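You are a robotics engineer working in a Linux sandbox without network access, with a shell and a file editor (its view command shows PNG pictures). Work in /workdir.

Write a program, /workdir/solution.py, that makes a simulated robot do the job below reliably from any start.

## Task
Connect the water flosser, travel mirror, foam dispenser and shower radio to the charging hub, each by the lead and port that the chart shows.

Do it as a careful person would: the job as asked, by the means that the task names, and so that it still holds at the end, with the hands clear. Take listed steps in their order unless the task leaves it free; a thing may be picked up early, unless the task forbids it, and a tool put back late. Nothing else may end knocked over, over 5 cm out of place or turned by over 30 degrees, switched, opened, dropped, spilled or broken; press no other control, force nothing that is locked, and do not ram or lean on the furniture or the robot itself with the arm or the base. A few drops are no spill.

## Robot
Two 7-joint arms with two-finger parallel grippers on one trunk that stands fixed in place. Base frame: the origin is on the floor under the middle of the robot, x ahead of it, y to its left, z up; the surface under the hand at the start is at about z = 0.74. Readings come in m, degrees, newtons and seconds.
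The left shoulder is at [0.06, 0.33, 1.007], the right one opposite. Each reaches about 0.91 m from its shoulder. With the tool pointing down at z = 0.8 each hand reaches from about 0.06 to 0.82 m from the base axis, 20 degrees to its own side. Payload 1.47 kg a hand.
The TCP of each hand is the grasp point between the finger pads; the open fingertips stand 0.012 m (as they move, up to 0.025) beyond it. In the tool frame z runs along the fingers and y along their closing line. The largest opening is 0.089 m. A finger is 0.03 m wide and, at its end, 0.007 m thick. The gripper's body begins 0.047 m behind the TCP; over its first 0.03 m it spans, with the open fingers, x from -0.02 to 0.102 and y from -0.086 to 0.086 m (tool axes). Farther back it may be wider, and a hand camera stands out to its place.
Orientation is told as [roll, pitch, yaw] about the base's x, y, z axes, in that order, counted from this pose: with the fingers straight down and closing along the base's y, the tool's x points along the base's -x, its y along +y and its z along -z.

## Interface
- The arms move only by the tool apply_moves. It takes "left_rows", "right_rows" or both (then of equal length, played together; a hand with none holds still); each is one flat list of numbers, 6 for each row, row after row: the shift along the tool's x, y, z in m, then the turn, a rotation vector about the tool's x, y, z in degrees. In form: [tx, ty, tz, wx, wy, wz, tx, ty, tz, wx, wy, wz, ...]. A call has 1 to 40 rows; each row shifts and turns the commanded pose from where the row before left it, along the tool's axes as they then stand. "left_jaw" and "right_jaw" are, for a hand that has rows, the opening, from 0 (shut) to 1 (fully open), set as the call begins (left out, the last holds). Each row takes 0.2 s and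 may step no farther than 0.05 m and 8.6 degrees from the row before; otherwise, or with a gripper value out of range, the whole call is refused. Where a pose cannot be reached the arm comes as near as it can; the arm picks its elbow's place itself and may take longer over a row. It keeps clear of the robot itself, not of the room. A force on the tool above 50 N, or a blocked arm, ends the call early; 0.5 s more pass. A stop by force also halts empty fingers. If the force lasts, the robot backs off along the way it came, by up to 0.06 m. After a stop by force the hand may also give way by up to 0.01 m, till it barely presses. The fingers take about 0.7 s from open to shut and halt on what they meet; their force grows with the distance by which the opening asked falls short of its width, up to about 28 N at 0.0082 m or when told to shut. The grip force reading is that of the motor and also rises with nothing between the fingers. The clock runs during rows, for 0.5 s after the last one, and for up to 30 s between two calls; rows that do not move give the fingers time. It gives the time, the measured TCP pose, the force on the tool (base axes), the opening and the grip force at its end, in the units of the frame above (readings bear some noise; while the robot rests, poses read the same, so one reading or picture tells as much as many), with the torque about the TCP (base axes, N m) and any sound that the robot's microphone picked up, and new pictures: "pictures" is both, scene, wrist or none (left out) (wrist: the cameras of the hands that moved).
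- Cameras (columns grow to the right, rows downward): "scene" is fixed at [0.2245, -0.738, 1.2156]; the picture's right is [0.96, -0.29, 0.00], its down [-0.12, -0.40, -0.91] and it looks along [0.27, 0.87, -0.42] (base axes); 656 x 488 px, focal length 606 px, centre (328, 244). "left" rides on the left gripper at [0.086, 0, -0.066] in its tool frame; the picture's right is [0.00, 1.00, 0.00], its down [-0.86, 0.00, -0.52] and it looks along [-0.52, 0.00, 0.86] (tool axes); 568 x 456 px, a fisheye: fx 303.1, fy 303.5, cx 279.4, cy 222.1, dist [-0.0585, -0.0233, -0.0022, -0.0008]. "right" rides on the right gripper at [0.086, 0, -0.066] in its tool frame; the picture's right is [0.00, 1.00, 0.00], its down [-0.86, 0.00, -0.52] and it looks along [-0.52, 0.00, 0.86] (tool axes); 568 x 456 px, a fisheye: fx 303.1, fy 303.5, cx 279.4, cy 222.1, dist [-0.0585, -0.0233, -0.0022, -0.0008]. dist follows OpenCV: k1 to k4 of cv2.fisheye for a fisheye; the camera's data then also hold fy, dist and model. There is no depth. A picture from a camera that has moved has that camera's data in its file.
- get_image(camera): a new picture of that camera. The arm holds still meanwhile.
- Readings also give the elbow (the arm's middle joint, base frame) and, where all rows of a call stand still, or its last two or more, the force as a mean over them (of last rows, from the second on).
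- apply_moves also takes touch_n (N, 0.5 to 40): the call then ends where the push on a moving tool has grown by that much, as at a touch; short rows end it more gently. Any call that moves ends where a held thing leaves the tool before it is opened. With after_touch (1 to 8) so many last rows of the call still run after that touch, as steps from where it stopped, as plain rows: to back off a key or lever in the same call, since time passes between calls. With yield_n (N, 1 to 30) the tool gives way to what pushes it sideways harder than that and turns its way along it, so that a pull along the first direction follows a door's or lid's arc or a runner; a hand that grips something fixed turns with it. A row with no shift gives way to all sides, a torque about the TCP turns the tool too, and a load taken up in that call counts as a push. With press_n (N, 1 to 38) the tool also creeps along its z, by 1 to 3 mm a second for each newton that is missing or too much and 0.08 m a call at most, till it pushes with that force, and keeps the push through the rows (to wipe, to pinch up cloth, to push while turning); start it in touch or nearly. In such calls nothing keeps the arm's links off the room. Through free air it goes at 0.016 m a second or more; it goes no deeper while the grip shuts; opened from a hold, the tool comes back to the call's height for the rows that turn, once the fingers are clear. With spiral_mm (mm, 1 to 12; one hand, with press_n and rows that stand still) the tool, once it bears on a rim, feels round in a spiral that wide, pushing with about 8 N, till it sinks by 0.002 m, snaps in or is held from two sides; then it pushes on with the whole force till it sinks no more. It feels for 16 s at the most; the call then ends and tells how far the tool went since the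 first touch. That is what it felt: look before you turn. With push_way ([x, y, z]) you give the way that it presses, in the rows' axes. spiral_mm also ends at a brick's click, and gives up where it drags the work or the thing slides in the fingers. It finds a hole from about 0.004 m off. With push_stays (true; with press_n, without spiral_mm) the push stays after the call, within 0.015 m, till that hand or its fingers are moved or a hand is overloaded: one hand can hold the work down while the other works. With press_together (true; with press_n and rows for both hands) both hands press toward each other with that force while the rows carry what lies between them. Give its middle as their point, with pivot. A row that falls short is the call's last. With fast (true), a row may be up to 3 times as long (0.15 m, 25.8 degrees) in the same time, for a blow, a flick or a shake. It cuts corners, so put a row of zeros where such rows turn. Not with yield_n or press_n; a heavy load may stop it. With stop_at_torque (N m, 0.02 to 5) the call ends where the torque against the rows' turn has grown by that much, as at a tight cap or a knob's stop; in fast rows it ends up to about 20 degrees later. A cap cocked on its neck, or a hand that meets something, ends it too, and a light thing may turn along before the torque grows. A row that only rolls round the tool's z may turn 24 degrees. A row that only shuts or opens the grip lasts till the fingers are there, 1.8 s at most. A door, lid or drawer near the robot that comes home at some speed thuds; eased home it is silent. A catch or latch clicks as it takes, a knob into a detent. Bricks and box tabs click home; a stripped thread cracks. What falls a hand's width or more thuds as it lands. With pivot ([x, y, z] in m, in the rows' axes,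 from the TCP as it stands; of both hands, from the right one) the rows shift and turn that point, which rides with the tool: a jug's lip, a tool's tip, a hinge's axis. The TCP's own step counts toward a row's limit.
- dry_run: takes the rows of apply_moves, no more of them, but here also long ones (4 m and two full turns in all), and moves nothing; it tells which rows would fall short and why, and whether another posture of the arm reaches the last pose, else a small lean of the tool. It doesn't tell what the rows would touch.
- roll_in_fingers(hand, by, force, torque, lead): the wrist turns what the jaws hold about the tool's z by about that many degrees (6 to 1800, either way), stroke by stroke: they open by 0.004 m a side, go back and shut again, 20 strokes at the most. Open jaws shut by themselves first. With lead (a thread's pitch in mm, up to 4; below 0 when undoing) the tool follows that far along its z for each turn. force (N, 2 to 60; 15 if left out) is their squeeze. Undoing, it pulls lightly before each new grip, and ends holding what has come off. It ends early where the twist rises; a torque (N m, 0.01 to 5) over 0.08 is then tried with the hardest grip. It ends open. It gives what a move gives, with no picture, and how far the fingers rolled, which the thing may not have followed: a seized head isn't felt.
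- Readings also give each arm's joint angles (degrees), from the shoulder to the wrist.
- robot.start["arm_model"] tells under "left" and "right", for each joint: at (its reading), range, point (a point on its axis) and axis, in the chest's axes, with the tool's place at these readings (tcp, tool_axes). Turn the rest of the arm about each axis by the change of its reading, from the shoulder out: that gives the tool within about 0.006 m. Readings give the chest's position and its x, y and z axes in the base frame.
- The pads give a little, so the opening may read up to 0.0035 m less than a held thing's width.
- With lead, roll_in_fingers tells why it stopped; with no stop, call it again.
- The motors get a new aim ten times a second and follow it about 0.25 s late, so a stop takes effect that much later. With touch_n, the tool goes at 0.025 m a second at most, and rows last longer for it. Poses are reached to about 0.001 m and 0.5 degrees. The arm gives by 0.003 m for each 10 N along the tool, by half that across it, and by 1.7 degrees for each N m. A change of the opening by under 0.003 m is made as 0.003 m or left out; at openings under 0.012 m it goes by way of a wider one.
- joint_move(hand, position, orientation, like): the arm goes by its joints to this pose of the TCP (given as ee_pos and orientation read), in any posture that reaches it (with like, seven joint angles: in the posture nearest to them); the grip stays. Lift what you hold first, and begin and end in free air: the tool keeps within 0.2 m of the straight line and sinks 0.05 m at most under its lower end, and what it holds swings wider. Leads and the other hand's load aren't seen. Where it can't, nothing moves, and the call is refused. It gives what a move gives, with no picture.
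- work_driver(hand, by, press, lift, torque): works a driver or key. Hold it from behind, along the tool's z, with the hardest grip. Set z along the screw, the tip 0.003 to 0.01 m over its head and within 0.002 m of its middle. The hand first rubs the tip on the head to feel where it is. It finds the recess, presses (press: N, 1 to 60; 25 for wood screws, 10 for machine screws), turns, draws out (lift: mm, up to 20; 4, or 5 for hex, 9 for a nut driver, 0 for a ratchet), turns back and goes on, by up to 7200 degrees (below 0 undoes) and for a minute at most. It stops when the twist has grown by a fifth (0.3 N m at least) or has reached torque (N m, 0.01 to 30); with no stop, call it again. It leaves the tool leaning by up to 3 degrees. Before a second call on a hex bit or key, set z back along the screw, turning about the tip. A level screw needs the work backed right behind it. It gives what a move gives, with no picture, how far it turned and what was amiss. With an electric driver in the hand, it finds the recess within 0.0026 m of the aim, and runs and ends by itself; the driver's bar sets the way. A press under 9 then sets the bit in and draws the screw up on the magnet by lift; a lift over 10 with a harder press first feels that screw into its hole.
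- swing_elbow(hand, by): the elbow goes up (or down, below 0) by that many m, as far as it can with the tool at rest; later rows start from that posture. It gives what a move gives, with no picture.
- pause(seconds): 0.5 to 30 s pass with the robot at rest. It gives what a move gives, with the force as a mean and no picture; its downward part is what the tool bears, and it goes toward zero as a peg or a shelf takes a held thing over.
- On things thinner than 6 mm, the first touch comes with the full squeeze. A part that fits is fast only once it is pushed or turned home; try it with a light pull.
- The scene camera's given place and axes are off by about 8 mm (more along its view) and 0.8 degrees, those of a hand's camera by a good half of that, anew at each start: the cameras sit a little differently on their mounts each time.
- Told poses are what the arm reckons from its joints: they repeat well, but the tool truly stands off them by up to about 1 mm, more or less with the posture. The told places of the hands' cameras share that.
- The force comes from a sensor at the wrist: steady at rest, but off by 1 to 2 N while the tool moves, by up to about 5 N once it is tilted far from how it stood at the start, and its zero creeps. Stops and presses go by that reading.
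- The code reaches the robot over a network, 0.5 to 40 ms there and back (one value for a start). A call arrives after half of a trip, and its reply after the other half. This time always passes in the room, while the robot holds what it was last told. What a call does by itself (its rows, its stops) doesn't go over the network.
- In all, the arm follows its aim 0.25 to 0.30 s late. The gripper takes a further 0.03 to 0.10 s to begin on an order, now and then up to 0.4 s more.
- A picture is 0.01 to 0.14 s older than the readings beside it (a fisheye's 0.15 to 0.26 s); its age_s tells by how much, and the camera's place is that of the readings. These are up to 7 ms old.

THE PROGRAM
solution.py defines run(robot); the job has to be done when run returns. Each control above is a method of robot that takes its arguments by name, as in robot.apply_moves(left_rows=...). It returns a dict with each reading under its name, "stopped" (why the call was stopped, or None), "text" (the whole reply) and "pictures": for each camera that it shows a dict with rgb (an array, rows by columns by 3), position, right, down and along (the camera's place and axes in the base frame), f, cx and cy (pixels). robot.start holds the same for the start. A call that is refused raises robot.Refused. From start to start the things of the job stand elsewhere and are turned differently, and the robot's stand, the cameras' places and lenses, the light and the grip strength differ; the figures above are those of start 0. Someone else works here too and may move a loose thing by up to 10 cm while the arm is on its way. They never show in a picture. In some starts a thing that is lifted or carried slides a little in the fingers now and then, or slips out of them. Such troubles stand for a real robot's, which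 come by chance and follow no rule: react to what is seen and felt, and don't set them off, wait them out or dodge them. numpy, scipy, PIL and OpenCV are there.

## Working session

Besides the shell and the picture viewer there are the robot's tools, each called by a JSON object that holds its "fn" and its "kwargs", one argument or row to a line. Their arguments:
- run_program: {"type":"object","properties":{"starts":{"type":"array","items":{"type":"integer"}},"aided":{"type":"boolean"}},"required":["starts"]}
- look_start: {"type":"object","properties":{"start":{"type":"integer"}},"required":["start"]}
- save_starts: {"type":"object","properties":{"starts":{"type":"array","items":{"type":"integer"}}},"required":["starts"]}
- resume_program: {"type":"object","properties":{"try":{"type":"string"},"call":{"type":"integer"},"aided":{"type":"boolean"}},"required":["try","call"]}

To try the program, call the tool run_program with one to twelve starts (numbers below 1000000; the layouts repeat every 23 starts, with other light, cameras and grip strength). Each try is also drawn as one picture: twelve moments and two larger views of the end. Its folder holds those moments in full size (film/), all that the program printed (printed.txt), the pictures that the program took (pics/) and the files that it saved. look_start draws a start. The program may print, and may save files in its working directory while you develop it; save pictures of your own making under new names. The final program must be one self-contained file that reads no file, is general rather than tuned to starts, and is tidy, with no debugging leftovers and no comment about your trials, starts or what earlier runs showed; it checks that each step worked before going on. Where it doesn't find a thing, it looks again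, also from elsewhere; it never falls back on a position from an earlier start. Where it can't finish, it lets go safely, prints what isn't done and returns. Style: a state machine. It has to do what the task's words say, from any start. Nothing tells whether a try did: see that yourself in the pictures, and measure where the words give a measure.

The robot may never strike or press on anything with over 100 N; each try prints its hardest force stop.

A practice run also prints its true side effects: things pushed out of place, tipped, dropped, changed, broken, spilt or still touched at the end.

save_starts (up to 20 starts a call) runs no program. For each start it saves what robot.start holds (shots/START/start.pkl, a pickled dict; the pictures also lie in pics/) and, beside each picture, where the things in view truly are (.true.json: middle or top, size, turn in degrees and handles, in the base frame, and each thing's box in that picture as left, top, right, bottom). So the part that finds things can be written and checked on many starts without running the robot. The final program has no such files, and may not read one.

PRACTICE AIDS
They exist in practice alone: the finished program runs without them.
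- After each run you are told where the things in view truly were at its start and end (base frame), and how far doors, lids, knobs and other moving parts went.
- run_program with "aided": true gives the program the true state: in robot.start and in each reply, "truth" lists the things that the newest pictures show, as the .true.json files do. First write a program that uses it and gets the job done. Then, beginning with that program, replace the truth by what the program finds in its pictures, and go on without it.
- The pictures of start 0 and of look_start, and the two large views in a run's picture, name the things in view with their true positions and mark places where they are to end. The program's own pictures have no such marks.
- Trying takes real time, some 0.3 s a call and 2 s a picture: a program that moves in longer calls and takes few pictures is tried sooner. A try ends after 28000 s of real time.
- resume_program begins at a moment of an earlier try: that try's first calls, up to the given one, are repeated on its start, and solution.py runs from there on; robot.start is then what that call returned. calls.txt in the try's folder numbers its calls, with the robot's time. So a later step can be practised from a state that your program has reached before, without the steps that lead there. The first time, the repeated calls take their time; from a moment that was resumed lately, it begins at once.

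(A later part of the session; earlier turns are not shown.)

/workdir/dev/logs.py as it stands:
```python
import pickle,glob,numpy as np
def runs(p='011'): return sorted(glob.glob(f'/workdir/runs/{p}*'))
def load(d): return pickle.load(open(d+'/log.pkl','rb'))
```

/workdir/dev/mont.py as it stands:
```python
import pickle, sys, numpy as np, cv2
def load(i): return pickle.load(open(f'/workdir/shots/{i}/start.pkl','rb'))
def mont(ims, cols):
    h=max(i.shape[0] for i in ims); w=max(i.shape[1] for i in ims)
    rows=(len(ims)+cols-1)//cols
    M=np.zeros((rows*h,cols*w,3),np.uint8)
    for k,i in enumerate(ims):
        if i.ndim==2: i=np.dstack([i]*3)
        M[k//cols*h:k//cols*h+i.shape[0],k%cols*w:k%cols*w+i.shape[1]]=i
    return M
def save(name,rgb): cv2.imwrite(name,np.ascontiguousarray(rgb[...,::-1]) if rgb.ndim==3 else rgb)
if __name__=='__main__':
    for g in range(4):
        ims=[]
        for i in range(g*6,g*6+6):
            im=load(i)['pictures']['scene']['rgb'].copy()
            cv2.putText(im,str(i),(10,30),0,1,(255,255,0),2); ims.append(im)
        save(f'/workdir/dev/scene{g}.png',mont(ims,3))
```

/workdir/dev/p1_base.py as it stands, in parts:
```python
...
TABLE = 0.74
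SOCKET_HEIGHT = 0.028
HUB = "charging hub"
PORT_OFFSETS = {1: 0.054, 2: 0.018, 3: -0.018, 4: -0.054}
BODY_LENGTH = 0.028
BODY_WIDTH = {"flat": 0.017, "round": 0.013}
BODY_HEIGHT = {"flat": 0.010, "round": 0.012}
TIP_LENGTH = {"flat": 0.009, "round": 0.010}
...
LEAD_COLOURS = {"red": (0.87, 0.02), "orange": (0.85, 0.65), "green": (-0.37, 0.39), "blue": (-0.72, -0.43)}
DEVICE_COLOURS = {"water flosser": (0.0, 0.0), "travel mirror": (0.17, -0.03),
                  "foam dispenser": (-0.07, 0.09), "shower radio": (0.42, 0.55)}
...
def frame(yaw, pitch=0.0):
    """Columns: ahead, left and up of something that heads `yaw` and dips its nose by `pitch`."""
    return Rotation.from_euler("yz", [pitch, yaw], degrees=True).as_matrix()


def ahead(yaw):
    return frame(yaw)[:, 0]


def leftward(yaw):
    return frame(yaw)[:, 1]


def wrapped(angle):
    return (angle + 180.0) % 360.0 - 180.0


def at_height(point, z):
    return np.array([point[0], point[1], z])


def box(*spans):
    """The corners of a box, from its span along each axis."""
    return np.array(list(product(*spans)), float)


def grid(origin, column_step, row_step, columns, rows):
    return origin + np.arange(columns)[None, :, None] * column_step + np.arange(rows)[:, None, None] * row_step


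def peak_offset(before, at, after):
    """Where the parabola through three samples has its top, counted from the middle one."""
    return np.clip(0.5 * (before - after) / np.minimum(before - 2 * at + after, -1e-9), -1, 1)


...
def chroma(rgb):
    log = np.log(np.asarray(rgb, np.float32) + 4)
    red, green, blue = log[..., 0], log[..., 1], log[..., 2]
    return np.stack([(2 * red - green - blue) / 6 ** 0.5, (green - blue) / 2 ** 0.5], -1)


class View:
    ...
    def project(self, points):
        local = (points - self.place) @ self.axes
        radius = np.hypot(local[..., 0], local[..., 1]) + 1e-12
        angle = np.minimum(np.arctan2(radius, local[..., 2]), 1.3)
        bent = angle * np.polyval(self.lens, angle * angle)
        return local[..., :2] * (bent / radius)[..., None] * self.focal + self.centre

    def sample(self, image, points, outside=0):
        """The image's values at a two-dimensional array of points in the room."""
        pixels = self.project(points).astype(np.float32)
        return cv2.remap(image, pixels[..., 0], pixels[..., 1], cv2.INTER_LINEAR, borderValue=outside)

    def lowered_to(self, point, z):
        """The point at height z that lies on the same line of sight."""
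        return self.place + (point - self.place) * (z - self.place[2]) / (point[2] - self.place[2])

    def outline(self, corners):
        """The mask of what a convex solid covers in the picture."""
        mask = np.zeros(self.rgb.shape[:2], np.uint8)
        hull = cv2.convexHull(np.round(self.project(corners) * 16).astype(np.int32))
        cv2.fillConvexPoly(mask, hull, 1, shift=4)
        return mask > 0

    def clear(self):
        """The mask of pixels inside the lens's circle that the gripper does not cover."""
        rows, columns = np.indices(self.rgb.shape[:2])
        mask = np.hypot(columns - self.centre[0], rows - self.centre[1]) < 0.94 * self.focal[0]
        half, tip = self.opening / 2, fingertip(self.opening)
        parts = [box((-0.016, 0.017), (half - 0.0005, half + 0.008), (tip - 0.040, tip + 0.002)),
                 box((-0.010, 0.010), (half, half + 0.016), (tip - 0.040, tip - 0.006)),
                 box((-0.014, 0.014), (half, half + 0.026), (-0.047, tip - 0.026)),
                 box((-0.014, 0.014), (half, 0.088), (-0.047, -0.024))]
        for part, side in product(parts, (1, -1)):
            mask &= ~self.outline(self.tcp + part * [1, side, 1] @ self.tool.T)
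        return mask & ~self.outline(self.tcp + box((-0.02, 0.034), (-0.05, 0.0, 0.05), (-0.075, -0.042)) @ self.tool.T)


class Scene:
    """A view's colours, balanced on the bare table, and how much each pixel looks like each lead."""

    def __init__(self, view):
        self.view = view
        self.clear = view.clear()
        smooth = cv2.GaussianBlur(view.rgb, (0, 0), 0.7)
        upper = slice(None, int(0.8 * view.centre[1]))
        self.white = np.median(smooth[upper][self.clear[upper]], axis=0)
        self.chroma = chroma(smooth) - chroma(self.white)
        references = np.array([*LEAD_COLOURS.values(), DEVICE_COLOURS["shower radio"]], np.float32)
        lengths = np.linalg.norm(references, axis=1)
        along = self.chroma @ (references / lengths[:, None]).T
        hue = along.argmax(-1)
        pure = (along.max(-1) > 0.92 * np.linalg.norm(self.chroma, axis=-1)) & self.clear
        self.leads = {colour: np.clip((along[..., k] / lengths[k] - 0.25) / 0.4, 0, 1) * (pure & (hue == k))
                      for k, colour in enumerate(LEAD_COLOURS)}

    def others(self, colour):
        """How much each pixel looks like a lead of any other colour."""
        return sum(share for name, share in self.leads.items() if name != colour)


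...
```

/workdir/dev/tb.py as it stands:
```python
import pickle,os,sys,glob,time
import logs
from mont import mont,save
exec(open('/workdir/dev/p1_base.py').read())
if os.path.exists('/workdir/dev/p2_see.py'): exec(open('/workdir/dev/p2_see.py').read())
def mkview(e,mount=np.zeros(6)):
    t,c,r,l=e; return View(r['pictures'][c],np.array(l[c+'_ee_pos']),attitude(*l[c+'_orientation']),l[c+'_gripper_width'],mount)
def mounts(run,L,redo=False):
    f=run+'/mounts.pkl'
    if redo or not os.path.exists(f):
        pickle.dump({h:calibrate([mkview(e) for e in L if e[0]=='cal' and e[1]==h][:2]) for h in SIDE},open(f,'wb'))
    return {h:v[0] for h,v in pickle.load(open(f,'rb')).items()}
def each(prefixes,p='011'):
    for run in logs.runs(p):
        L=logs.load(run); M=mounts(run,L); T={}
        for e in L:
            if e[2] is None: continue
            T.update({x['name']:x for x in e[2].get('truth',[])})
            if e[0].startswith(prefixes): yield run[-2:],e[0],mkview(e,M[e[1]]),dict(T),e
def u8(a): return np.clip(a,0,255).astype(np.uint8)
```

View /workdir/dev/out.png

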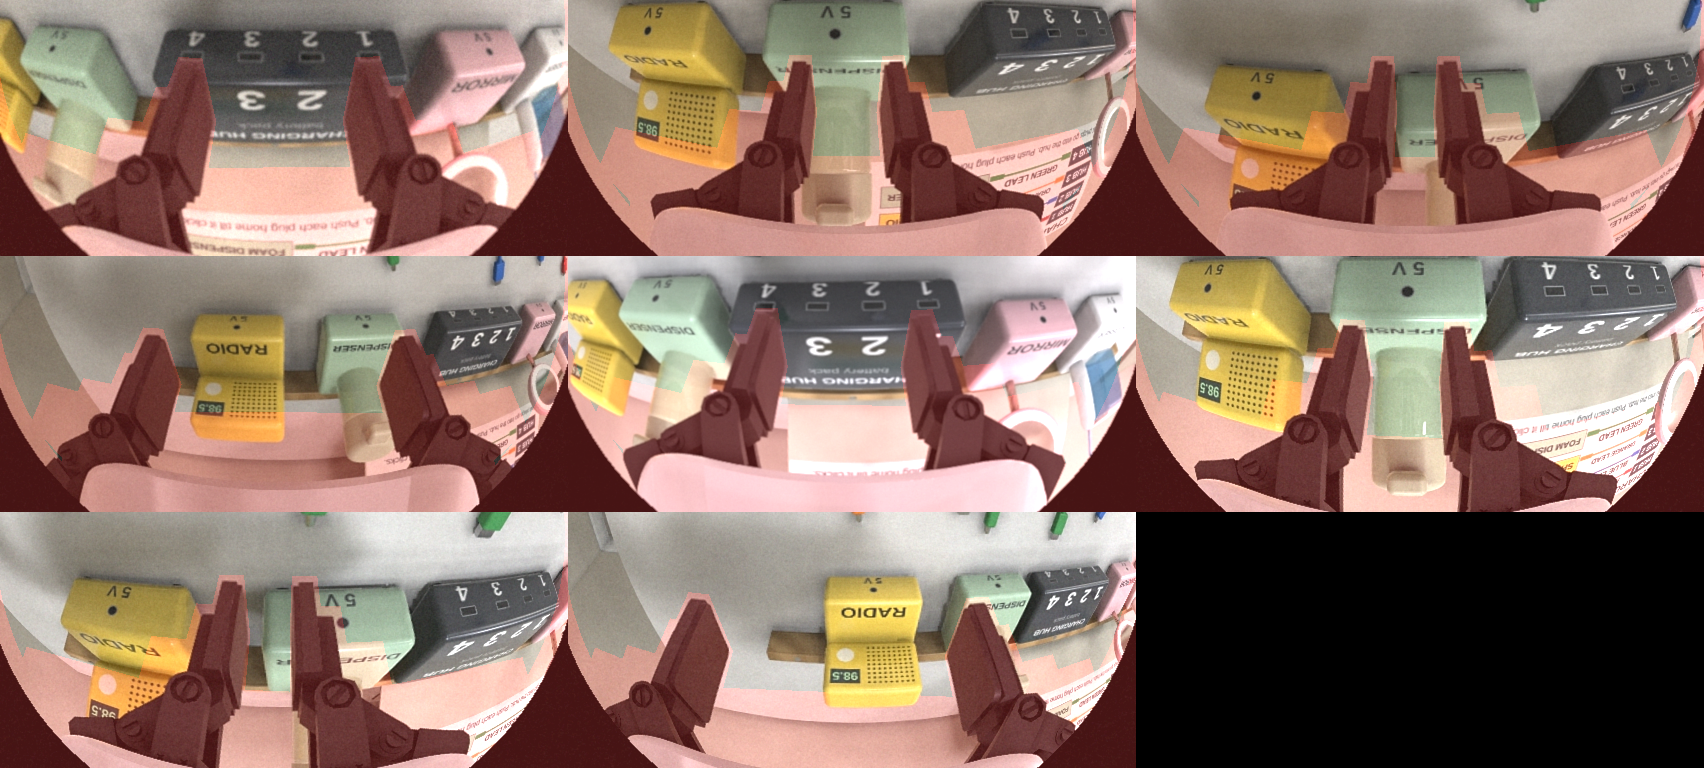

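```bash
cd /workdir/dev; python - <<'E'
s=open('p1_base.py').read()
a=s.index("        parts = [box((-0.016"); b=s.index("class Scene")
s=s[:a]+'''        parts = [box((-0.016, 0.017), (half - 0.0005, half + 0.008), (tip - 0.040, tip + 0.002)),
                 box((-0.008, 0.008), (half, half + 0.015), (tip - 0.040, tip - 0.006)),
                 box((-0.010, 0.010), (half, half + 0.022), (-0.047, tip - 0.032)),
                 box((-0.012, 0.006), (half, half + 0.058), (-0.047, -0.032)),
                 box((-0.020, 0.020), (0.0, 0.060), (-0.070, -0.045))]
        for part, side in product(parts, (1, -1)):
            mask &= ~self.outline(self.tcp + part * [1, side, 1] @ self.tool.T)
        return mask


'''+s[b:]
s=s.replace("0.94 * self.focal[0]","0.96 * self.focal[0]")
open('p1_base.py','w').write(s)
E
cat > p2_see.py <<'E'


# ------------------------------------------------------------------ the faces of the hub and the devices

# Strokes in millimetres, to the right of and down from the socket's middle, as one faces it.
DIGITS = {1: [[(-3.8, 10.8), (0.5, 9.0), (0.5, 19.8)], [(-3.8, 19.9), (4.4, 19.9)]],
          2: [[(-3.7, 11), (-2, 9.2), (1.5, 9.2), (3.3, 11.5), (2, 14.5), (-3.7, 19.8), (4, 19.8)]],
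          3: [[(-3.8, 10.8), (-1.5, 9.1), (1.5, 9.2), (3, 11.3), (-0.5, 14), (3.3, 16.3), (2.5, 19.2), (-1, 19.8),
               (-4, 18.3)]],
          4: [[(2, 20), (2, 8.8), (-4.5, 17.5), (4.7, 17.5)]]}
FIVE_VOLTS = [[(-3.8, 11.5), (-8, 11.5), (-8.2, 14.7), (-5, 14.3), (-3.7, 16.3), (-5.5, 18.7), (-8.5, 18)],
              [(2, 11.3), (5.3, 18.6), (8.7, 11.3)]]
MARKS_ABOVE, MARKS_BELOW = 9, 22


@dataclass
class Face:
    """The middle of a socket, or of the hub's row of ports, and the heading into it."""
    middle: np.ndarray
    yaw: float
    score: float = 0.0

    def socket(self, offset):
        return self.middle + offset * leftward(self.yaw)


def drawn_marks(is_hub):
    """What a face's sockets and lettering look like in log-brightness, at one pixel a millimetre."""
    half, fine = (68 if is_hub else 18), 8
    canvas = np.zeros(((MARKS_ABOVE + MARKS_BELOW + 1) * fine, (2 * half + 1) * fine), np.float32)

    def stroke(points, middle, value, width):
        pixels = (np.array(points) + [middle + half + 0.5, MARKS_ABOVE + 0.5]) * fine - 0.5
        cv2.polylines(canvas, [np.round(pixels * 2).astype(np.int32)], False, value, round(width * fine), shift=1)

    if is_hub:
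        for port, offset in PORT_OFFSETS.items():
            stroke([(-4.5, 0), (4.5, 0)], -1000 * offset, -0.45, 6.0)
            stroke([(-7, -3.4), (7, -3.4), (7, 3.4), (-7, 3.4), (-7, -3.4)], -1000 * offset, 0.8, 1.0)
            for line in DIGITS[port]:
                stroke(line, -1000 * offset, 1.1, 2.4)
    else:
        stroke([(0, 0), (0, 0)], 0, -1.4, 6.6)
        for line in FIVE_VOLTS:
            stroke(line, 0, -0.9, 1.7)
    return cv2.resize(canvas, None, fx=1 / fine, fy=1 / fine, interpolation=cv2.INTER_AREA)


class FaceFinder:
    """Looks for the hub's or a device's marks in a scene by correlating them with a drawing."""

    SLACK = 6

    def __init__(self, scene, is_hub):
        self.scene, self.view, self.is_hub = scene, scene.view, is_hub
        self.marks = drawn_marks(is_hub)
        self.grey = np.log(scene.view.rgb.mean(2) + 8)
        covered = ndimage.binary_dilation(sum(scene.leads.values()) > 0.6, iterations=3)
        self.usable = (scene.clear & ~covered).astype(np.float32)

    def scores(self, middle, yaw, span):
        """The correlation for shifts down (rows) and to the right (columns), in millimetres."""
        sight = middle - self.view.place
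        pixel = 1000 * np.linalg.norm(sight) / self.view.focal[0]
        slant = max(sight @ ahead(yaw) / np.linalg.norm(sight), 0.3)
        marks = cv2.GaussianBlur(self.marks, (0, 0), sigmaX=0.8 * pixel, sigmaY=0.8 * pixel / slant)
        rows, columns = marks.shape
        corner = middle + 0.001 * ((columns // 2 + span) * leftward(yaw) + (MARKS_ABOVE + self.SLACK) * Z)
        points = grid(corner, -0.001 * leftward(yaw), -0.001 * Z, columns + 2 * span, rows + 2 * self.SLACK)
        grey, usable = np.moveaxis(self.view.sample(np.dstack([self.grey, self.usable]), points), -1, 0)
        grey = (grey - grey.mean()) * usable
        level = np.ones_like(marks)

        def total(image, weights):
            return cv2.matchTemplate(np.ascontiguousarray(image), weights, cv2.TM_CCORR)

        count = total(usable, level) + 1e-3
        grey_sum, marks_sum = total(grey, level), total(usable, marks)
        marks_spread = np.maximum(total(usable, marks * marks) - marks_sum ** 2 / count, 1e-6)
        grey_spread = np.maximum(total(grey * grey, level) - grey_sum ** 2 / count, 0) + 0.05 * marks_spread
        shown = marks_spread / np.sum((marks - marks.mean()) ** 2)
        match = (total(grey, marks) - grey_sum * marks_sum / count) / np.sqrt(grey_spread * marks_spread)
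        return match * np.clip(shown / (0.3 if self.is_hub else 0.6), 0, 1)

    def face_at(self, middle, yaw, scores, row, column):
        down, right = row - self.SLACK, column - scores.shape[1] // 2
        if 0 < row < scores.shape[0] - 1:
            down += peak_offset(*scores[row - 1:row + 2, column])
        if 0 < column < scores.shape[1] - 1:
            right += peak_offset(*scores[row, column - 1:column + 2])
        seen = middle - 0.001 * (right * leftward(yaw) + down * Z)
        return Face(self.view.lowered_to(seen, middle[2]), yaw, float(scores[row, column]))

    def near(self, face, span=12, turns=(0.0,)):
        """The best match close to a supposed face."""
        for _ in range(2):
            found = []
            for turn in turns:
                scores = self.scores(face.middle, face.yaw + turn, span)
                found.append(self.face_at(face.middle, face.yaw + turn, scores,
                                          *np.unravel_index(scores.argmax(), scores.shape)))
            face, span, turns = max(found, key=lambda each: each.score), 4, [turn / 4 for turn in turns]
        return face

    def everywhere(self):
        """Matches on the table ahead of the camera, the best first."""
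        turns = np.arange(-18.0, 18.1, 3.0) if self.is_hub else (-12.0, 0.0, 12.0)
        found = []
        for reach in np.arange(0.11, 0.43, 0.012):
            middle = at_height(self.view.place + reach * X, TABLE + SOCKET_HEIGHT)
            scores = self.scores(middle, 0.0, int(800 * reach))
            peaks = (scores == ndimage.maximum_filter(scores, (13, 21))) & (scores > 0.3)
            found += [self.face_at(middle, 0.0, scores, *peak) for peak in np.argwhere(peaks)]
        distinct = []
        for face in sorted(found, key=lambda each: -each.score):
            if all(np.linalg.norm(face.middle - other.middle) > 0.015 for other in distinct):
                distinct.append(face)
        return sorted((self.near(face, turns=turns) for face in distinct[:12]), key=lambda each: -each.score)

    def owner(self, face):
        """The name of the thing whose colour this face has, or None."""
        beside = [face.socket(offset) for offset in (-0.030, -0.024, -0.012, -0.004, 0.004, 0.012, 0.024, 0.030)]
        points = np.array(beside)[None] + np.array([0.006, 0.009])[:, None, None] * Z
        usable = self.view.sample(self.usable, points) > 0.9
        if usable.sum() < 4:
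            return None
        dark = np.median(self.view.sample(self.view.rgb, points)[usable].max(-1)) < 0.53 * self.scene.white.max()
        colour = np.median(self.view.sample(self.scene.chroma, points)[usable], axis=0)
        if self.is_hub:
            return HUB if dark else None
        misses = {name: np.linalg.norm(colour - known) / (0.06 + 0.25 * np.linalg.norm(known))
                  for name, known in DEVICE_COLOURS.items()}
        name = min(misses, key=misses.get)
        return name if misses[name] < 1 else None


def faces_in(scene):
    """The best match for each thing that the scene shows."""
    faces = {}
    for is_hub in (True, False):
        finder = FaceFinder(scene, is_hub)
        for face in finder.everywhere():
            faces.setdefault(finder.owner(face), face)
    faces.pop(None, None)
    return faces
E
python - <<'E'
from tb import *
import collections
def true(T,n):
    t=T[n]; y=t['yaw']+90; return at_height(np.array(t['centre'])-0.05*ahead(y),0.768),y
t0=time.time(); good=collections.defaultdict(list); bad=[]; k0=0
for k,t,v,T,e in each(('row',)):
    sc=Scene(v); k0+=1
    for hub in (True,False):
        F=FaceFinder(sc,hub); seen=set()
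        for f in F.everywhere():
            n=F.owner(f)
            if n is None or n not in T: continue
            p,y=true(T,n); d=(f.middle-p)*1000
            if np.linalg.norm(d)<20:
                if n not in seen: good[n].append((f.score,d[0],d[1],f.yaw-y,abs(p[1]-v.place[1]))); 
                seen.add(n)
            else: bad.append((round(f.score,2),k,n,d.round().tolist()))
        for n in T:
            if (n==HUB)==hub and (n==HUB or n in DEVICE_COLOURS) and n not in seen and abs(true(T,n)[0][1]-v.place[1])<0.17: print('missed',k,n,true(T,n)[0]-v.place)
print((time.time()-t0)/k0)
for n,g in good.items():
    g=np.array(g); g=g[g[:,4]<0.17]; print(n,len(g),np.percentile(g[:,0],[0,10,50]).round(2),g[:,1:4].mean(0).round(1),abs(g[:,1:4]).max(0).round(1))
print(sorted(bad)[::-1][:12])
E
```

```text
0.7708399494489034
water flosser 14 [0.67 0.71 0.83] [-0.3 -0.3  0.1] [7.2 3.3 4. ]
travel mirror 20 [0.68 0.71 0.82] [ 0.1 -0.1  1.8] [ 6.1  1.9 11. ]
charging hub 24 [0.76 0.79 0.83] [-0.3 -0.3  0.1] [5.6 2.1 1. ]
foam dispenser 21 [0.67 0.77 0.81] [-0.2 -0.1  2.6] [ 4.6  2.1 11. ]
shower radio 14 [0.44 0.74 0.81] [ 0.3 -0.3  1.9] [5.3 2.1 9. ]
[(0.8, '50', 'water flosser', [-146.0, -342.0, 0.0]), (0.71, '48', 'water flosser', [-56.0, -255.0, 0.0]), (0.7, '48', 'water flosser', [-82.0, -367.0, 0.0]), (0.69, '52', 'water flosser', [-94.0, -301.0, 0.0]), (0.69, '48', 'water flosser', [-59.0, -267.0, 0.0]), (0.68, '51', 'water flosser', [-69.0, -380.0, 0.0]), (0.67, '55', 'water flosser', [-109.0, -132.0, 0.0]), (0.67, '50', 'water flosser', [-72.0, -535.0, 0.0]), (0.67, '50', 'water flosser', [-99.0, -265.0, 0.0]), (0.66, '52', 'water flosser', [-96.0, -289.0, 0.0]), (0.66, '51', 'water flosser', [-100.0, -467.0, 0.0]), (0.65, '53', 'shower radio', [127.0, 33.0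, 0.0])]
```

```bash
cd /workdir/dev; python - <<'E'
from tb import *
def true(T,n):
    t=T[n]; y=t['yaw']+90; return at_height(np.array(t['centre'])-0.05*ahead(y),0.768),y
ims=[]
for k,t,v,T,e in each(('row',)):
    if k not in('50','48','53','52','51','47'): continue
    sc=Scene(v); F=FaceFinder(sc,False)
    for f in F.everywhere():
        n=F.owner(f)
        if n is None or n not in T: continue
        p,y=true(T,n); d=(f.middle-p)*1000
        if (np.linalg.norm(d)>20 and f.score>0.62) or (n=='shower radio' and np.linalg.norm(d)<20):
            P=grid(f.middle+0.04*leftward(f.yaw)+0.025*Z,-.0005*leftward(f.yaw),-.0005*Z,160,120); im=v.sample(v.rgb,P)*170/sc.white.max(); im[v.sample(F.usable,P)<.5]*=[.6,.6,1.3]
            im=u8(im); cv2.putText(im,f'{k} {f.score:.2f}',(2,12),0,.45,(255,0,0)); ims.append(im)
save('out.png',mont(ims[:40],10))
E
```

```text
(no output)
```

View /workdir/dev/out.png

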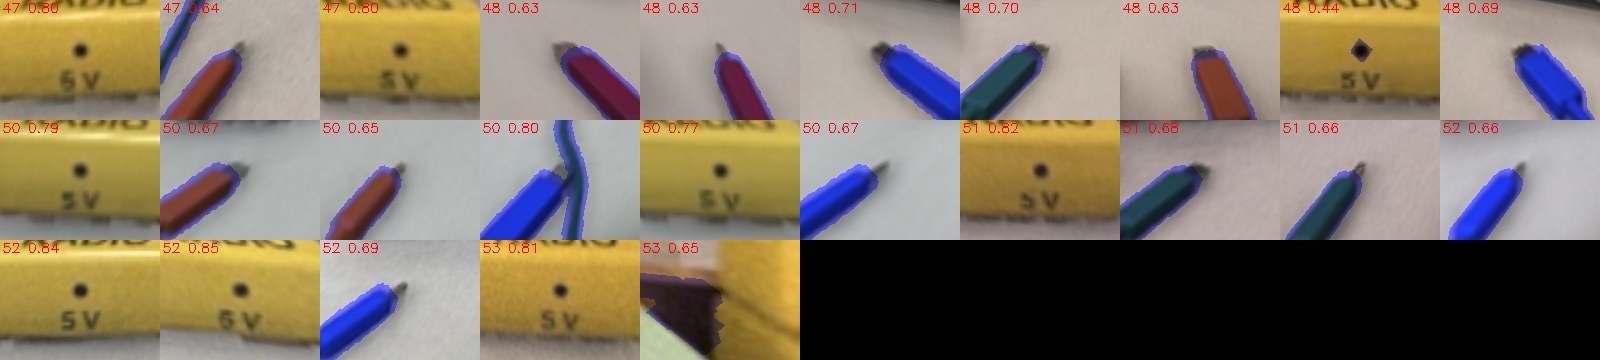

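```bash
cd /workdir/dev; python - <<'E'
s=open('p2_see.py').read()
s=s.replace('''    def __init__(self, scene, is_hub):
        self.scene, self.view, self.is_hub = scene, scene.view, is_hub
        self.marks = drawn_marks(is_hub)
        self.grey = np.log(scene.view.rgb.mean(2) + 8)
        covered = ndimage.binary_dilation(sum(scene.leads.values()) > 0.6, iterations=3)
        self.usable = (scene.clear & ~covered).astype(np.float32)
''','''    def __init__(self, scene, is_hub):
        self.scene, self.view, self.is_hub = scene, scene.view, is_hub
        self.marks = drawn_marks(is_hub)
        self.grey = np.log(scene.view.rgb.mean(2) + 8)
        leads = ndimage.binary_dilation(sum(scene.leads.values()) > 0.3, iterations=3)
        self.usable = (scene.clear & ~(leads & is_hub)).astype(np.float32)
''')
s=s.replace("(0.3 if self.is_hub else 0.6)","(0.3 if self.is_hub else 0.9)")
open('p2_see.py','w').write(s)
E
cat > tface.py <<'E'
from tb import *
import collections
def true(T,n):
    t=T[n]; y=t['yaw']+90; return at_height(np.array(t['centre'])-0.05*ahead(y),0.768),y
t0=time.time(); good=collections.defaultdict(list); bad=[]; k0=0
for k,t,v,T,e in each(('row',)):
    sc=Scene(v); k0+=1
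    for hub in (True,False):
        F=FaceFinder(sc,hub); seen=set()
        for f in F.everywhere():
            n=F.owner(f)
            if n is None or n not in T: continue
            p,y=true(T,n); d=(f.middle-p)*1000
            if np.linalg.norm(d)<20:
                if n not in seen: good[n].append((f.score,d[0],d[1],f.yaw-y,abs(p[1]-v.place[1]))); 
                seen.add(n)
            else: bad.append((round(f.score,2),k,n,d.round().tolist()))
        for n in T:
            if (n==HUB)==hub and (n==HUB or n in DEVICE_COLOURS) and n not in seen and abs(true(T,n)[0][1]-v.place[1])<0.17: print('missed',k,n,true(T,n)[0]-v.place)
print((time.time()-t0)/k0)
for n,g in good.items():
    g=np.array(g); g=g[g[:,4]<0.17]; print(n,len(g),np.percentile(g[:,0],[0,10,50]).round(2),g[:,1:4].mean(0).round(1),abs(g[:,1:4]).max(0).round(1))
print(sorted(bad)[::-1][:8])
for tag,p in (('before','011'),('face','011'),('side','011'),('carried','008'),('done','008')):
  G=collections.defaultdict(list)
  for k,t,v,T,e in each((tag,),p):
    n=t.partition(' ')[2]
    if p=='008':
        if 'flat' not in n: continue
        n=HUB
    P,y=true(T,n); F=FaceFinder(Scene(v),n==HUB); f=F.near(Face(P+[.003,.004,0],y+2),turns=(-4,-2,0,2,4) if n==HUB else (0,))
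    G[n==HUB].append((f.score,*((f.middle-P)*1000)[:2],f.yaw-y,F.owner(f)==n))
  for h,g in G.items():
    g=np.array(g); print(tag,'hub' if h else 'dev',np.percentile(g[:,0],[0,10,50]).round(2),g[:,1:].mean(0).round(2),g[:,1:4].std(0).round(1),abs(g[:,1:4]).max(0).round(1))
E
python tface.py
```

```text
0.9726431568463644
water flosser 14 [0.67 0.71 0.83] [-0.3 -0.3  0.1] [7.2 3.3 4. ]
travel mirror 20 [0.68 0.71 0.82] [ 0.1 -0.1  1.8] [ 6.1  1.9 11. ]
charging hub 24 [0.76 0.8  0.83] [-0.3 -0.3  0.1] [5.6 2.1 1. ]
foam dispenser 21 [0.67 0.77 0.81] [-0.2 -0.1  2.6] [ 4.6  2.1 11. ]
shower radio 14 [0.72 0.79 0.82] [ 0.2 -0.3  2.3] [ 5.3  2.1 10. ]
[(0.64, '47', 'charging hub', [8.0, 34.0, 0.0]), (0.6, '57', 'charging hub', [-0.0, 36.0, 0.0]), (0.6, '54', 'charging hub', [0.0, -35.0, 0.0]), (0.59, '57', 'charging hub', [2.0, 34.0, 0.0]), (0.59, '47', 'charging hub', [-2.0, 36.0, 0.0]), (0.59, '47', 'charging hub', [-2.0, 36.0, 0.0]), (0.59, '46', 'travel mirror', [202.0, 60.0, 0.0]), (0.58, '53', 'water flosser', [187.0, -48.0, 0.0])]
before dev [0.78 0.81 0.84] [ 0.15 -0.1   2.    1.  ] [1.3 0.6 0. ] [3.6 1.5 2. ]
before hub [0.76 0.77 0.8 ] [ 0.07 -0.25  0.08  1.  ] [1.5 0.7 0.3] [3.5 1.8 0.5]
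face dev [0.74 0.78 0.83] [ 0.34 -0.17  2.    1.  ] [1.8 0.6 0. ] [4.9 1.3 2. ]
face hub [0.75 0.78 0.81] [ 0.05 -0.43  0.08  1.  ] [2.  0.6 0.3] [4.3 1.9 0.5]
side dev [0.11 0.15 0.44] [-0.32  0.39  2.    1.  ] [2.7 2.5 0. ] [10.9 10.7  2. ]
side hub [0.69 0.74 0.77] [-0.03 -0.38  0.38  1.  ] [1.8 0.9 0.6] [4.6 2.5 1. ]
carried hub [0.18 0.21 0.69] [-3.3  -0.19  1.    0.75] [5.5 1.2 3.6] [15.8  3.3  7. ]
done hub [0.34 0.37 0.67] [-1.97 -2.07  1.31  1.  ] [3.6 4.1 3.2] [8.5 9.4 7. ]
```

```bash
cd /workdir/dev; python - <<'E'
from tb import *
def true(T,n):
    t=T[n]; y=t['yaw']+90; return at_height(np.array(t['centre'])-0.05*ahead(y),0.768),y
ims=[]
for k,t,v,T,e in each(('carried','done'),'008'):
    if 'flat' not in t: continue
    P,y=true(T,HUB); sc=Scene(v); F=FaceFinder(sc,True); f=F.near(Face(P+[.003,.004,0],y+2),turns=(-4,-2,0,2,4))
    G=grid(P+0.1*leftward(y)+0.045*Z,-.0005*leftward(y),-.0005*Z,400,160); im=v.sample(v.rgb,G)*220/sc.white.max(); im[v.sample(F.usable,G)<.5]+=[40,40,0]
    im=u8(im); cv2.putText(im,f'{k} {t[:12]} {f.score:.2f} {np.round((f.middle-P)[:2]*1000)}',(2,155),0,.5,(255,0,0)); ims.append(im)
save('out.png',mont(ims,4))
E
```

```text
(no output)
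```

View /workdir/dev/out.png

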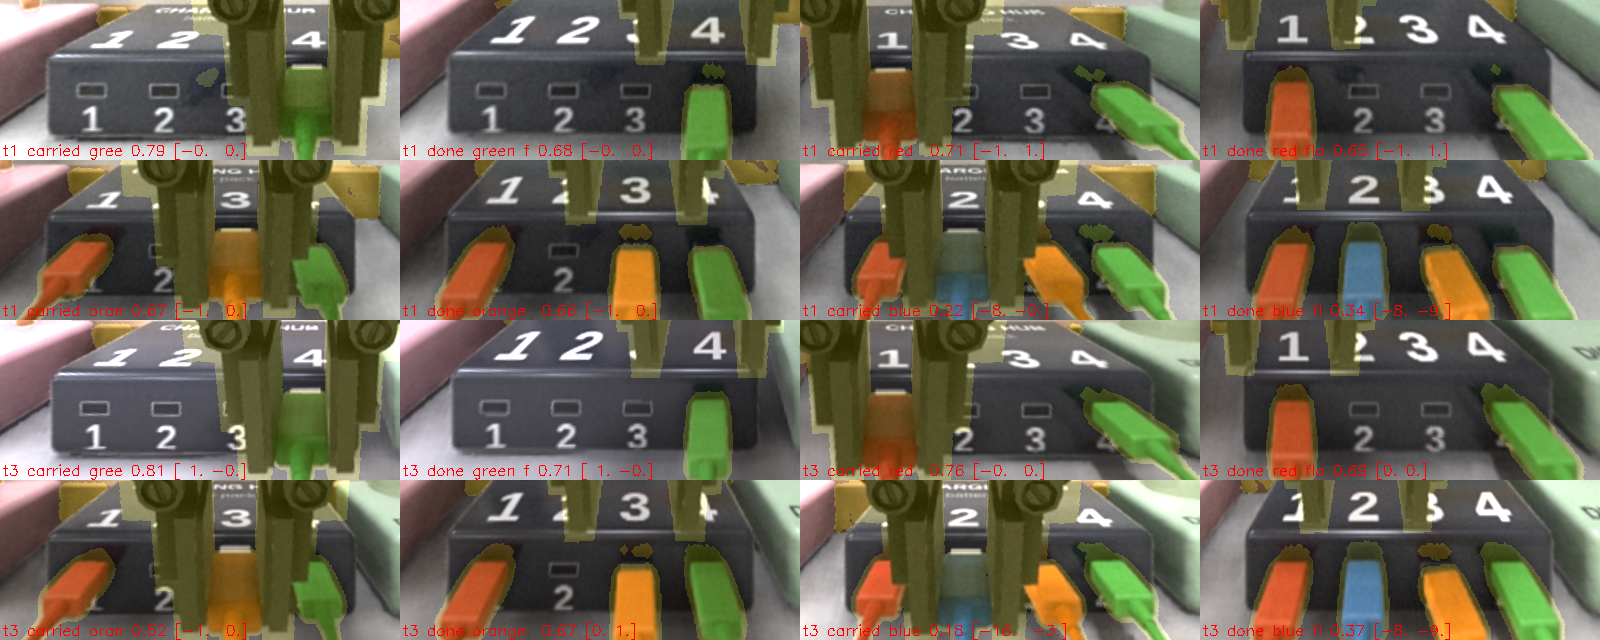

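```bash
cd /workdir/dev; cat >> p2_see.py <<'E'


# ------------------------------------------------------------------ the chart

def best_order(evidence):
    """From evidence[row][name]: the greatest sum that gives each row a name of its own."""
    return np.max([sum(row[name] for row, name in zip(evidence, names)) for names in permutations(evidence[0])], axis=0)


def read_chart(view, hub):
    """The chart's lines as (port, lead colour, device), or None where they are not plain to see.

    Its rows run from port 1 down to port 4; each shows a line in its lead's colour that ends in
    a label of its device's colour.
    """
    step, down = 0.0015, frame(0.0, 15.0) @ -Z
    corner = np.array([hub.middle[0] + 0.17, view.place[1] + 0.39, TABLE + 0.20]) - 0.17 * down
    points = grid(corner, -step * Y, step * down, 520, 220)
    flat = view.sample(view.rgb, points)
    brightness = flat.mean(2)
    colours = chroma(flat) - chroma(np.median(flat[brightness >= np.percentile(brightness, 93)], axis=0))
    colours *= (brightness > 0.3 * brightness.max())[..., None]
    best = None
    for pitch in np.arange(18.0, 29.1, 1.0):
        stripe = cv2.blur(colours, (round(3 * pitch), 3))
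        stripe -= 0.5 * (np.roll(stripe, 6, 0) + np.roll(stripe, -6, 0))
        patch = cv2.blur(colours, (round(2.2 * pitch), round(0.5 * pitch)))
        lines, labels = {}, {}
        for name, (a, b) in LEAD_COLOURS.items():
            along, across = stripe @ np.array([a, b], np.float32), stripe @ np.array([-b, a], np.float32)
            lines[name] = np.minimum((along - 1.5 * np.abs(across)) / (a * a + b * b), 0.3) / 0.3
        for name, known in DEVICE_COLOURS.items():
            miss = np.linalg.norm(patch - np.array(known, np.float32), axis=-1) / (0.1 + 0.4 * np.linalg.norm(known))
            labels[name] = np.maximum(1 - miss, -0.5)

        def by_rows(maps, right, lower):
            return [{name: np.roll(each, (-round((row + lower) * pitch), -round(right * pitch)), (0, 1))
                     for name, each in maps.items()} for row in (-1.5, -0.5, 0.5, 1.5)]

        line_rows = by_rows({name: ndimage.maximum_filter1d(each, 5, 0) for name, each in lines.items()}, -1.8, 0.12)
        label_rows = by_rows(labels, 1.75, 0.0)
        total = best_order(line_rows) + best_order(label_rows)
        spot = np.unravel_index(total.argmax(), total.shape)
        if best is None or total[spot] > best[0]:
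            best = total[spot], [[{name: each[spot] for name, each in row.items()} for row in rows]
                                 for rows in (line_rows, label_rows)]
    leads, devices = ([max(row, key=row.get) for row in rows if max(row.values()) > 0.25] for rows in best[1])
    if len(set(leads)) < 4 or len(set(devices)) < 4:
        return None
    return list(zip(PORT_OFFSETS, leads, devices))


# ------------------------------------------------------------------ the plugs

@dataclass
class Plug:
    """The middle of a plug's body, the heading of its tip, and how well a picture bears it out."""
    kind: str
    middle: np.ndarray
    yaw: float
    pitch: float = 0.0
    score: float = 0.0

    def points(self, local):
        return self.middle + np.asarray(local) @ frame(self.yaw, self.pitch).T

    def tip(self):
        return self.points((BODY_LENGTH / 2 + TIP_LENGTH[self.kind]) * X)

    def solids(self):
        """The body and the sleeve round the cable behind it."""
        length, width, height = BODY_LENGTH / 2, BODY_WIDTH[self.kind] / 2, BODY_HEIGHT[self.kind] / 2
        rim = [(np.cos(angle), np.sin(angle)) for angle in np.arange(8) * np.pi / 4]
        body = box((-length, length), (-width, width), (-height, height))
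        sleeve = [(x, radius * y, radius * z) for x, radius in ((-length, 0.0033), (-length - 0.016, 0.0021))
                  for y, z in rim]
        return self.points(body), self.points(sleeve)


def lying(kind, place, yaw):
    return Plug(kind, at_height(place, TABLE + BODY_HEIGHT[kind] / 2), yaw)


class PlugFitter:
    """Fits a plug's silhouette to the pixels of one colour round a place."""

    def __init__(self, scene, colour, place):
        self.view = scene.view
        radius = 0.036 * self.view.focal[0] / np.linalg.norm(place - self.view.place)
        rows, columns = np.indices(scene.clear.shape)
        column, row = self.view.project(place)
        hidden = ndimage.binary_dilation(scene.others(colour) > 0.3, iterations=2) & (scene.leads[colour] < 0.5)
        inside = np.hypot(columns - column, rows - row) < radius
        self.pixels = np.stack([columns[inside], rows[inside]], 1).astype(np.float32)
        self.own, self.known = scene.leads[colour][inside], (scene.clear & ~hidden)[inside]

    def depth_inside(self, plug):
        """How far each pixel lies inside the plug's silhouette; below 0 outside."""
        depths = []
        for solid in plug.solids():
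            hull = cv2.convexHull(self.view.project(solid).astype(np.float32))[:, 0]
            normals = (np.roll(hull, -1, 0) - hull)[:, ::-1] * np.float32([-1, 1])
            normals /= np.linalg.norm(normals, axis=1)[:, None] + 1e-9
            depths.append((normals @ self.pixels.T - np.sum(normals * hull, 1)[:, None]).min(0))
        return np.maximum(*depths)

    def misses(self, plug):
        return (np.clip(0.5 + self.depth_inside(plug) / 2.5, 0, 1) - self.own) * self.known

    def cost(self, plug):
        return np.sum(self.misses(plug) ** 2)

    def fit(self, make, count):
        """The best of the plugs that `make` gives for `count` changes in millimetres or degrees."""
        if not len(self.pixels):
            return make(np.zeros(count))
        start = np.ones(count)
        changes = least_squares(lambda shifted: self.misses(make(shifted - start)), start, diff_step=0.05,
                                max_nfev=15, ftol=1e-3).x - start
        plug = make(changes)
        depth = self.depth_inside(plug)
        band = 0.004 * self.view.focal[0] / np.linalg.norm(plug.middle - self.view.place)
        inner, rim = (depth > 0.5) & self.known, (depth < -1) & (depth > -1 - band) & self.known
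        if inner.any() and rim.any():
            shown = min(1.0, inner.sum() / (0.5 * (depth > 0.5).sum()))
            plug.score = float(shown * (self.own[inner].mean() - self.own[rim].mean()))
        return plug

    def on_table(self, place):
        """The plug of either kind, heading any way, that best explains the pixels."""
        fits = []
        for kind in BODY_WIDTH:
            yaw = min(range(-180, 180, 15), key=lambda each: self.cost(lying(kind, place, each)))
            for heading in (yaw, wrapped(yaw + 180)):
                fits.append(self.fit(lambda change: lying(kind, place + 0.001 * np.r_[change[:2], 0.0],
                                                          heading + 3 * change[2]), 3))
        return min(fits, key=self.cost)


def loose_plugs(scene, colour, last_x):
    """The plugs of one colour that lie on the table, up to the x given."""
    view, step = scene.view, 0.0015
    corner = np.array([last_x - 0.42, view.place[1] - 0.36, TABLE + 0.005])
    points = grid(corner, step * Y, step * X, 480, 280)
    mass = cv2.GaussianBlur(view.sample(scene.leads[colour], points), (0, 0), 0.005 / step)
    peaks = np.argwhere((mass == ndimage.maximum_filter(mass, 17)) & (mass > 0.47))
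    plugs = []
    for peak in sorted(peaks, key=lambda each: -mass[tuple(each)])[:6]:
        place = points[tuple(peak)]
        plug = PlugFitter(scene, colour, place).on_table(place)
        if plug.score > 0.55 and all(np.linalg.norm(plug.middle - other.middle) > 0.012 for other in plugs):
            plugs.append(plug)
    return plugs
E
cat > tplug.py <<'E'
from tb import *
import collections
t0=time.time()
for k,t,v,T,e in each(('chart',)):
    hub=Face(np.array(T[HUB]['centre'])-[.04,0,0],0); r=read_chart(v,hub); print(k,r and ''.join(x[1][0]+x[2][0] for x in r),end=' | ')
print(time.time()-t0)
for tag,p in (('ov','011'),('ov','008'),('near','011'),('near','008')):
  G=[];bad=[];t0=time.time();n0=0
  for k,t,v,T,e in each((tag,),p):
    if t=='ov0': continue
    sc=Scene(v); fx=round(T[HUB]['centre'][0]/.05+.45)*.05-0.08; n0+=1
    fx=max(T[n]['centre'][0] for n in DEVICE_COLOURS if n in T)-0.05
    for col in LEAD_COLOURS:
        if tag=='near' and col not in t: continue
        ps=loose_plugs(sc,col,fx-0.005); used=set()
        for kind in BODY_WIDTH:
            n=f'{col} {kind} plug'
            if n not in T or T[n]['centre'][2]>0.76: continue
            c=np.array(T[n]['centre']); m=[i for i,q in enumerate(ps) if np.linalg.norm(q.middle-c)<0.015]; used|=set(m)
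            if tag=='near' and n not in t: continue
            if abs(c[1]-v.place[1])>0.24: continue
            if not m: print('miss',k,t,n,(c-v.place).round(2),v.project(c).round()); continue
            q=ps[m[0]]; d=frame(q.yaw).T@(q.middle-c)*1000; dy=wrapped(q.yaw-T[n]['yaw']-90)
            G.append((q.score,d[0],d[1],dy,q.kind==kind))
            if q.kind!=kind or abs(dy)>12: print('wrong',k,t,n,q.kind,round(dy),round(q.score,2),(c-v.place).round(2))
        bad+=[(round(q.score,2),k,col,q.middle[:2].round(2).tolist()) for i,q in enumerate(ps) if i not in used and abs(q.middle[1]-v.place[1])<0.26]
  g=np.array(G); print(tag,p,len(g),'%.1fs'%((time.time()-t0)/n0),np.percentile(g[:,0],[0,10,50]).round(2),g[:,1:].mean(0).round(2),g[:,1:4].std(0).round(1),abs(g[:,1:4]).max(0).round(1)); print('  false',sorted(bad)[::-1][:8])
E
python tplug.py
```

```text
46 rtbwosgf | 47 rtbwosgf | 48 rtbwosgf | 49 rtbwosgf | 50 rtbwosgf | 51 rtbwosgf | 52 rtbwosgf | 53 rtbwosgf | 54 rtbwosgf | 55 rtbwosgf | 56 rtbwosgf | 57 rtbwosgf | 4.209144830703735
wrong 46 ov blue flat plug round 0 0.93 [ 0.11 -0.1  -0.26]
wrong 46 ov orange flat plug round -1 0.93 [ 0.1   0.04 -0.27]
wrong 46 ov green flat plug round 1 0.92 [ 0.11  0.2  -0.27]
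wrong 47 ov green flat plug round -1 0.87 [ 0.09 -0.22 -0.25]
wrong 47 ov blue flat plug round -1 0.9 [ 0.14 -0.15 -0.25]
wrong 47 ov orange flat plug round 0 0.93 [ 0.05  0.17 -0.26]
wrong 47 ov green flat plug round 1 0.9 [ 0.1   0.22 -0.26]
wrong 48 ov red flat plug round 0 0.95 [ 0.09 -0.09 -0.26]
wrong 48 ov orange flat plug round 0 0.95 [ 0.1  -0.08 -0.26]
wrong 48 ov green flat plug round -1 0.95 [ 0.11  0.08 -0.26]
wrong 49 ov red flat plug round 0 0.95 [ 0.1   0.1  -0.27]
wrong 49 ov blue flat plug round 0 0.94 [ 0.04 -0.17 -0.27]
wrong 49 ov orange flat plug round 1 0.9 [ 0.04  0.15 -0.26]
wrong 49 ov green flat plug round 2 0.85 [ 0.13  0.2  -0.26]
wrong 50 ov red flat plug round 0 0.93 [ 0.11  0.07 -0.26]
wrong 50 ov green flat plug round -1 0.88 [ 0.13 -0.17 -0.26]
wrong 50 ov blue flat plug round -1 0.94 [ 0.04 -0.17 -0.26]
wrong 50 ov orange flat plug round 1 0.94 [ 0.12  0.08 -0.27]
wrong 51 ov red flat plug round 0 0.94 [ 0.06 -0.04 -0.26]
wrong 51 ov orange flat plug round 0 0.95 [ 0.12 -0.09 -0.26]
wrong 51 ov green flat plug round 1 0.93 [ 0.12  0.13 -0.26]
wrong 51 ov blue flat plug round 1 0.92 [ 0.13  0.18 -0.26]
wrong 52 ov red flat plug round 1 0.94 [ 0.08  0.12 -0.27]
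wrong 52 ov green flat plug round 0 0.9 [ 0.14 -0.19 -0.27]
wrong 52 ov blue flat plug round 0 0.95 [ 0.06 -0.19 -0.27]
wrong 52 ov orange flat plug round 0 0.94 [ 0.1   0.11 -0.25]
wrong 53 ov blue flat plug round -1 0.93 [ 0.11 -0.21 -0.26]
wrong 53 ov orange flat plug round -1 0.91 [ 0.1   0.01 -0.26]
wrong 53 ov green flat plug round 0 0.88 [ 0.15  0.15 -0.26]
wrong 53 ov blue flat plug round 1 0.86 [ 0.12  0.22 -0.26]
wrong 54 ov red flat plug round 0 0.93 [ 0.08 -0.1  -0.27]
wrong 54 ov orange flat plug round 0 0.95 [ 0.02 -0.09 -0.26]
wrong 54 ov green flat plug round 0 0.94 [ 0.11  0.06 -0.26]
wrong 54 ov blue flat plug round 1 0.9 [ 0.12  0.2  -0.26]
wrong 55 ov red flat plug round 1 0.92 [ 0.06 -0.16 -0.26]
wrong 55 ov orange flat plug round 0 0.94 [ 0.06 -0.06 -0.26]
wrong 55 ov green flat plug round 0 0.94 [ 0.15  0.09 -0.26]
wrong 55 ov blue flat plug round 0 0.92 [ 0.15  0.18 -0.26]
wrong 56 ov red flat plug round 0 0.92 [ 0.09  0.04 -0.26]
wrong 56 ov green flat plug round -1 0.91 [ 0.14 -0.22 -0.26]
wrong 56 ov blue flat plug round 0 0.93 [ 0.11 -0.14 -0.26]
wrong 56 ov green flat plug round 1 0.88 [ 0.13  0.21 -0.26]
wrong 57 ov red flat plug round 0 0.95 [ 0.05  0.1  -0.26]
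wrong 57 ov green flat plug round 0 0.92 [ 0.08 -0.05 -0.26]
wrong 57 ov blue flat plug round 0 0.92 [ 0.13 -0.08 -0.26]
wrong 57 ov orange flat plug round 1 0.94 [ 0.14  0.08 -0.26]
ov 011 100 0.4s [0.71 0.76 0.88] [-0.72 -0.22  0.25  0.54] [1.5 1.2 1.2] [4.  3.4 3.6]
  false []
wrong t1 ov orange flat plug round -1 0.94 [ 0.1   0.05 -0.25]
wrong t1 ov blue flat plug round 0 0.92 [ 0.19  0.17 -0.25]
wrong t1 ov red flat plug round 0 0.93 [ 0.18  0.   -0.25]
wrong t1 ov blue flat plug round -2 0.88 [ 0.2  -0.22 -0.25]
wrong t1 ov blue flat plug round -1 0.91 [ 0.2   0.12 -0.25]
wrong t1 ov blue flat plug round 1 0.96 [ 0.19  0.22 -0.25]
wrong t1 ov blue flat plug round 1 0.92 [ 0.2   0.   -0.25]
wrong t3 ov orange flat plug round 0 0.92 [ 0.09 -0.04 -0.25]
wrong t3 ov blue flat plug round 0 0.95 [ 0.09  0.07 -0.25]
wrong t3 ov orange flat plug round 0 0.93 [ 0.09  0.06 -0.25]
wrong t3 ov blue flat plug round 1 0.93 [ 0.09  0.18 -0.25]
wrong t3 ov red flat plug round 0 0.93 [ 0.14 -0.   -0.25]
wrong t3 ov blue flat plug round 0 0.94 [ 0.09  0.12 -0.25]
wrong t3 ov blue flat plug round -9 0.71 [ 0.09  0.22 -0.25]
wrong t3 ov blue flat plug round -1 0.93 [ 0.09  0.   -0.25]
ov 008 49 0.4s [0.71 0.76 0.82] [-0.68  0.3  -0.4   0.69] [1.3 1.  1.9] [3.3 2.9 9.1]
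  false [(0.98, 't1', 'orange', [0.73, 0.03]), (0.97, 't3', 'orange', [0.63, 0.06]), (0.96, 't1', 'red', [0.73, 0.12]), (0.96, 't1', 'orange', [0.73, 0.06]), (0.96, 't1', 'green', [0.72, -0.02]), (0.95, 't3', 'red', [0.63, 0.12]), (0.95, 't3', 'red', [0.62, 0.21]), (0.95, 't1', 'green', [0.72, 0.01])]
wrong 55 near red flat plug red flat plug round 2 0.77 [ 0.1  -0.03 -0.13]
near 011 96 0.2s [0.77 0.83 0.86] [-0.95 -0.21  0.12  0.99] [1.4 0.6 0.5] [3.6 1.4 1.5]
  false []
near 008 17 0.2s [0.84 0.84 0.87] [-0.95  0.03 -0.02  1.  ] [0.9 0.6 0.4] [2.7 1.2 0.8]
  false [(0.85, 't1', 'green', [0.73, 0.02]), (0.75, 't3', 'green', [0.64, 0.02]), (0.62, 't3', 'blue', [0.63, 0.04])]
```

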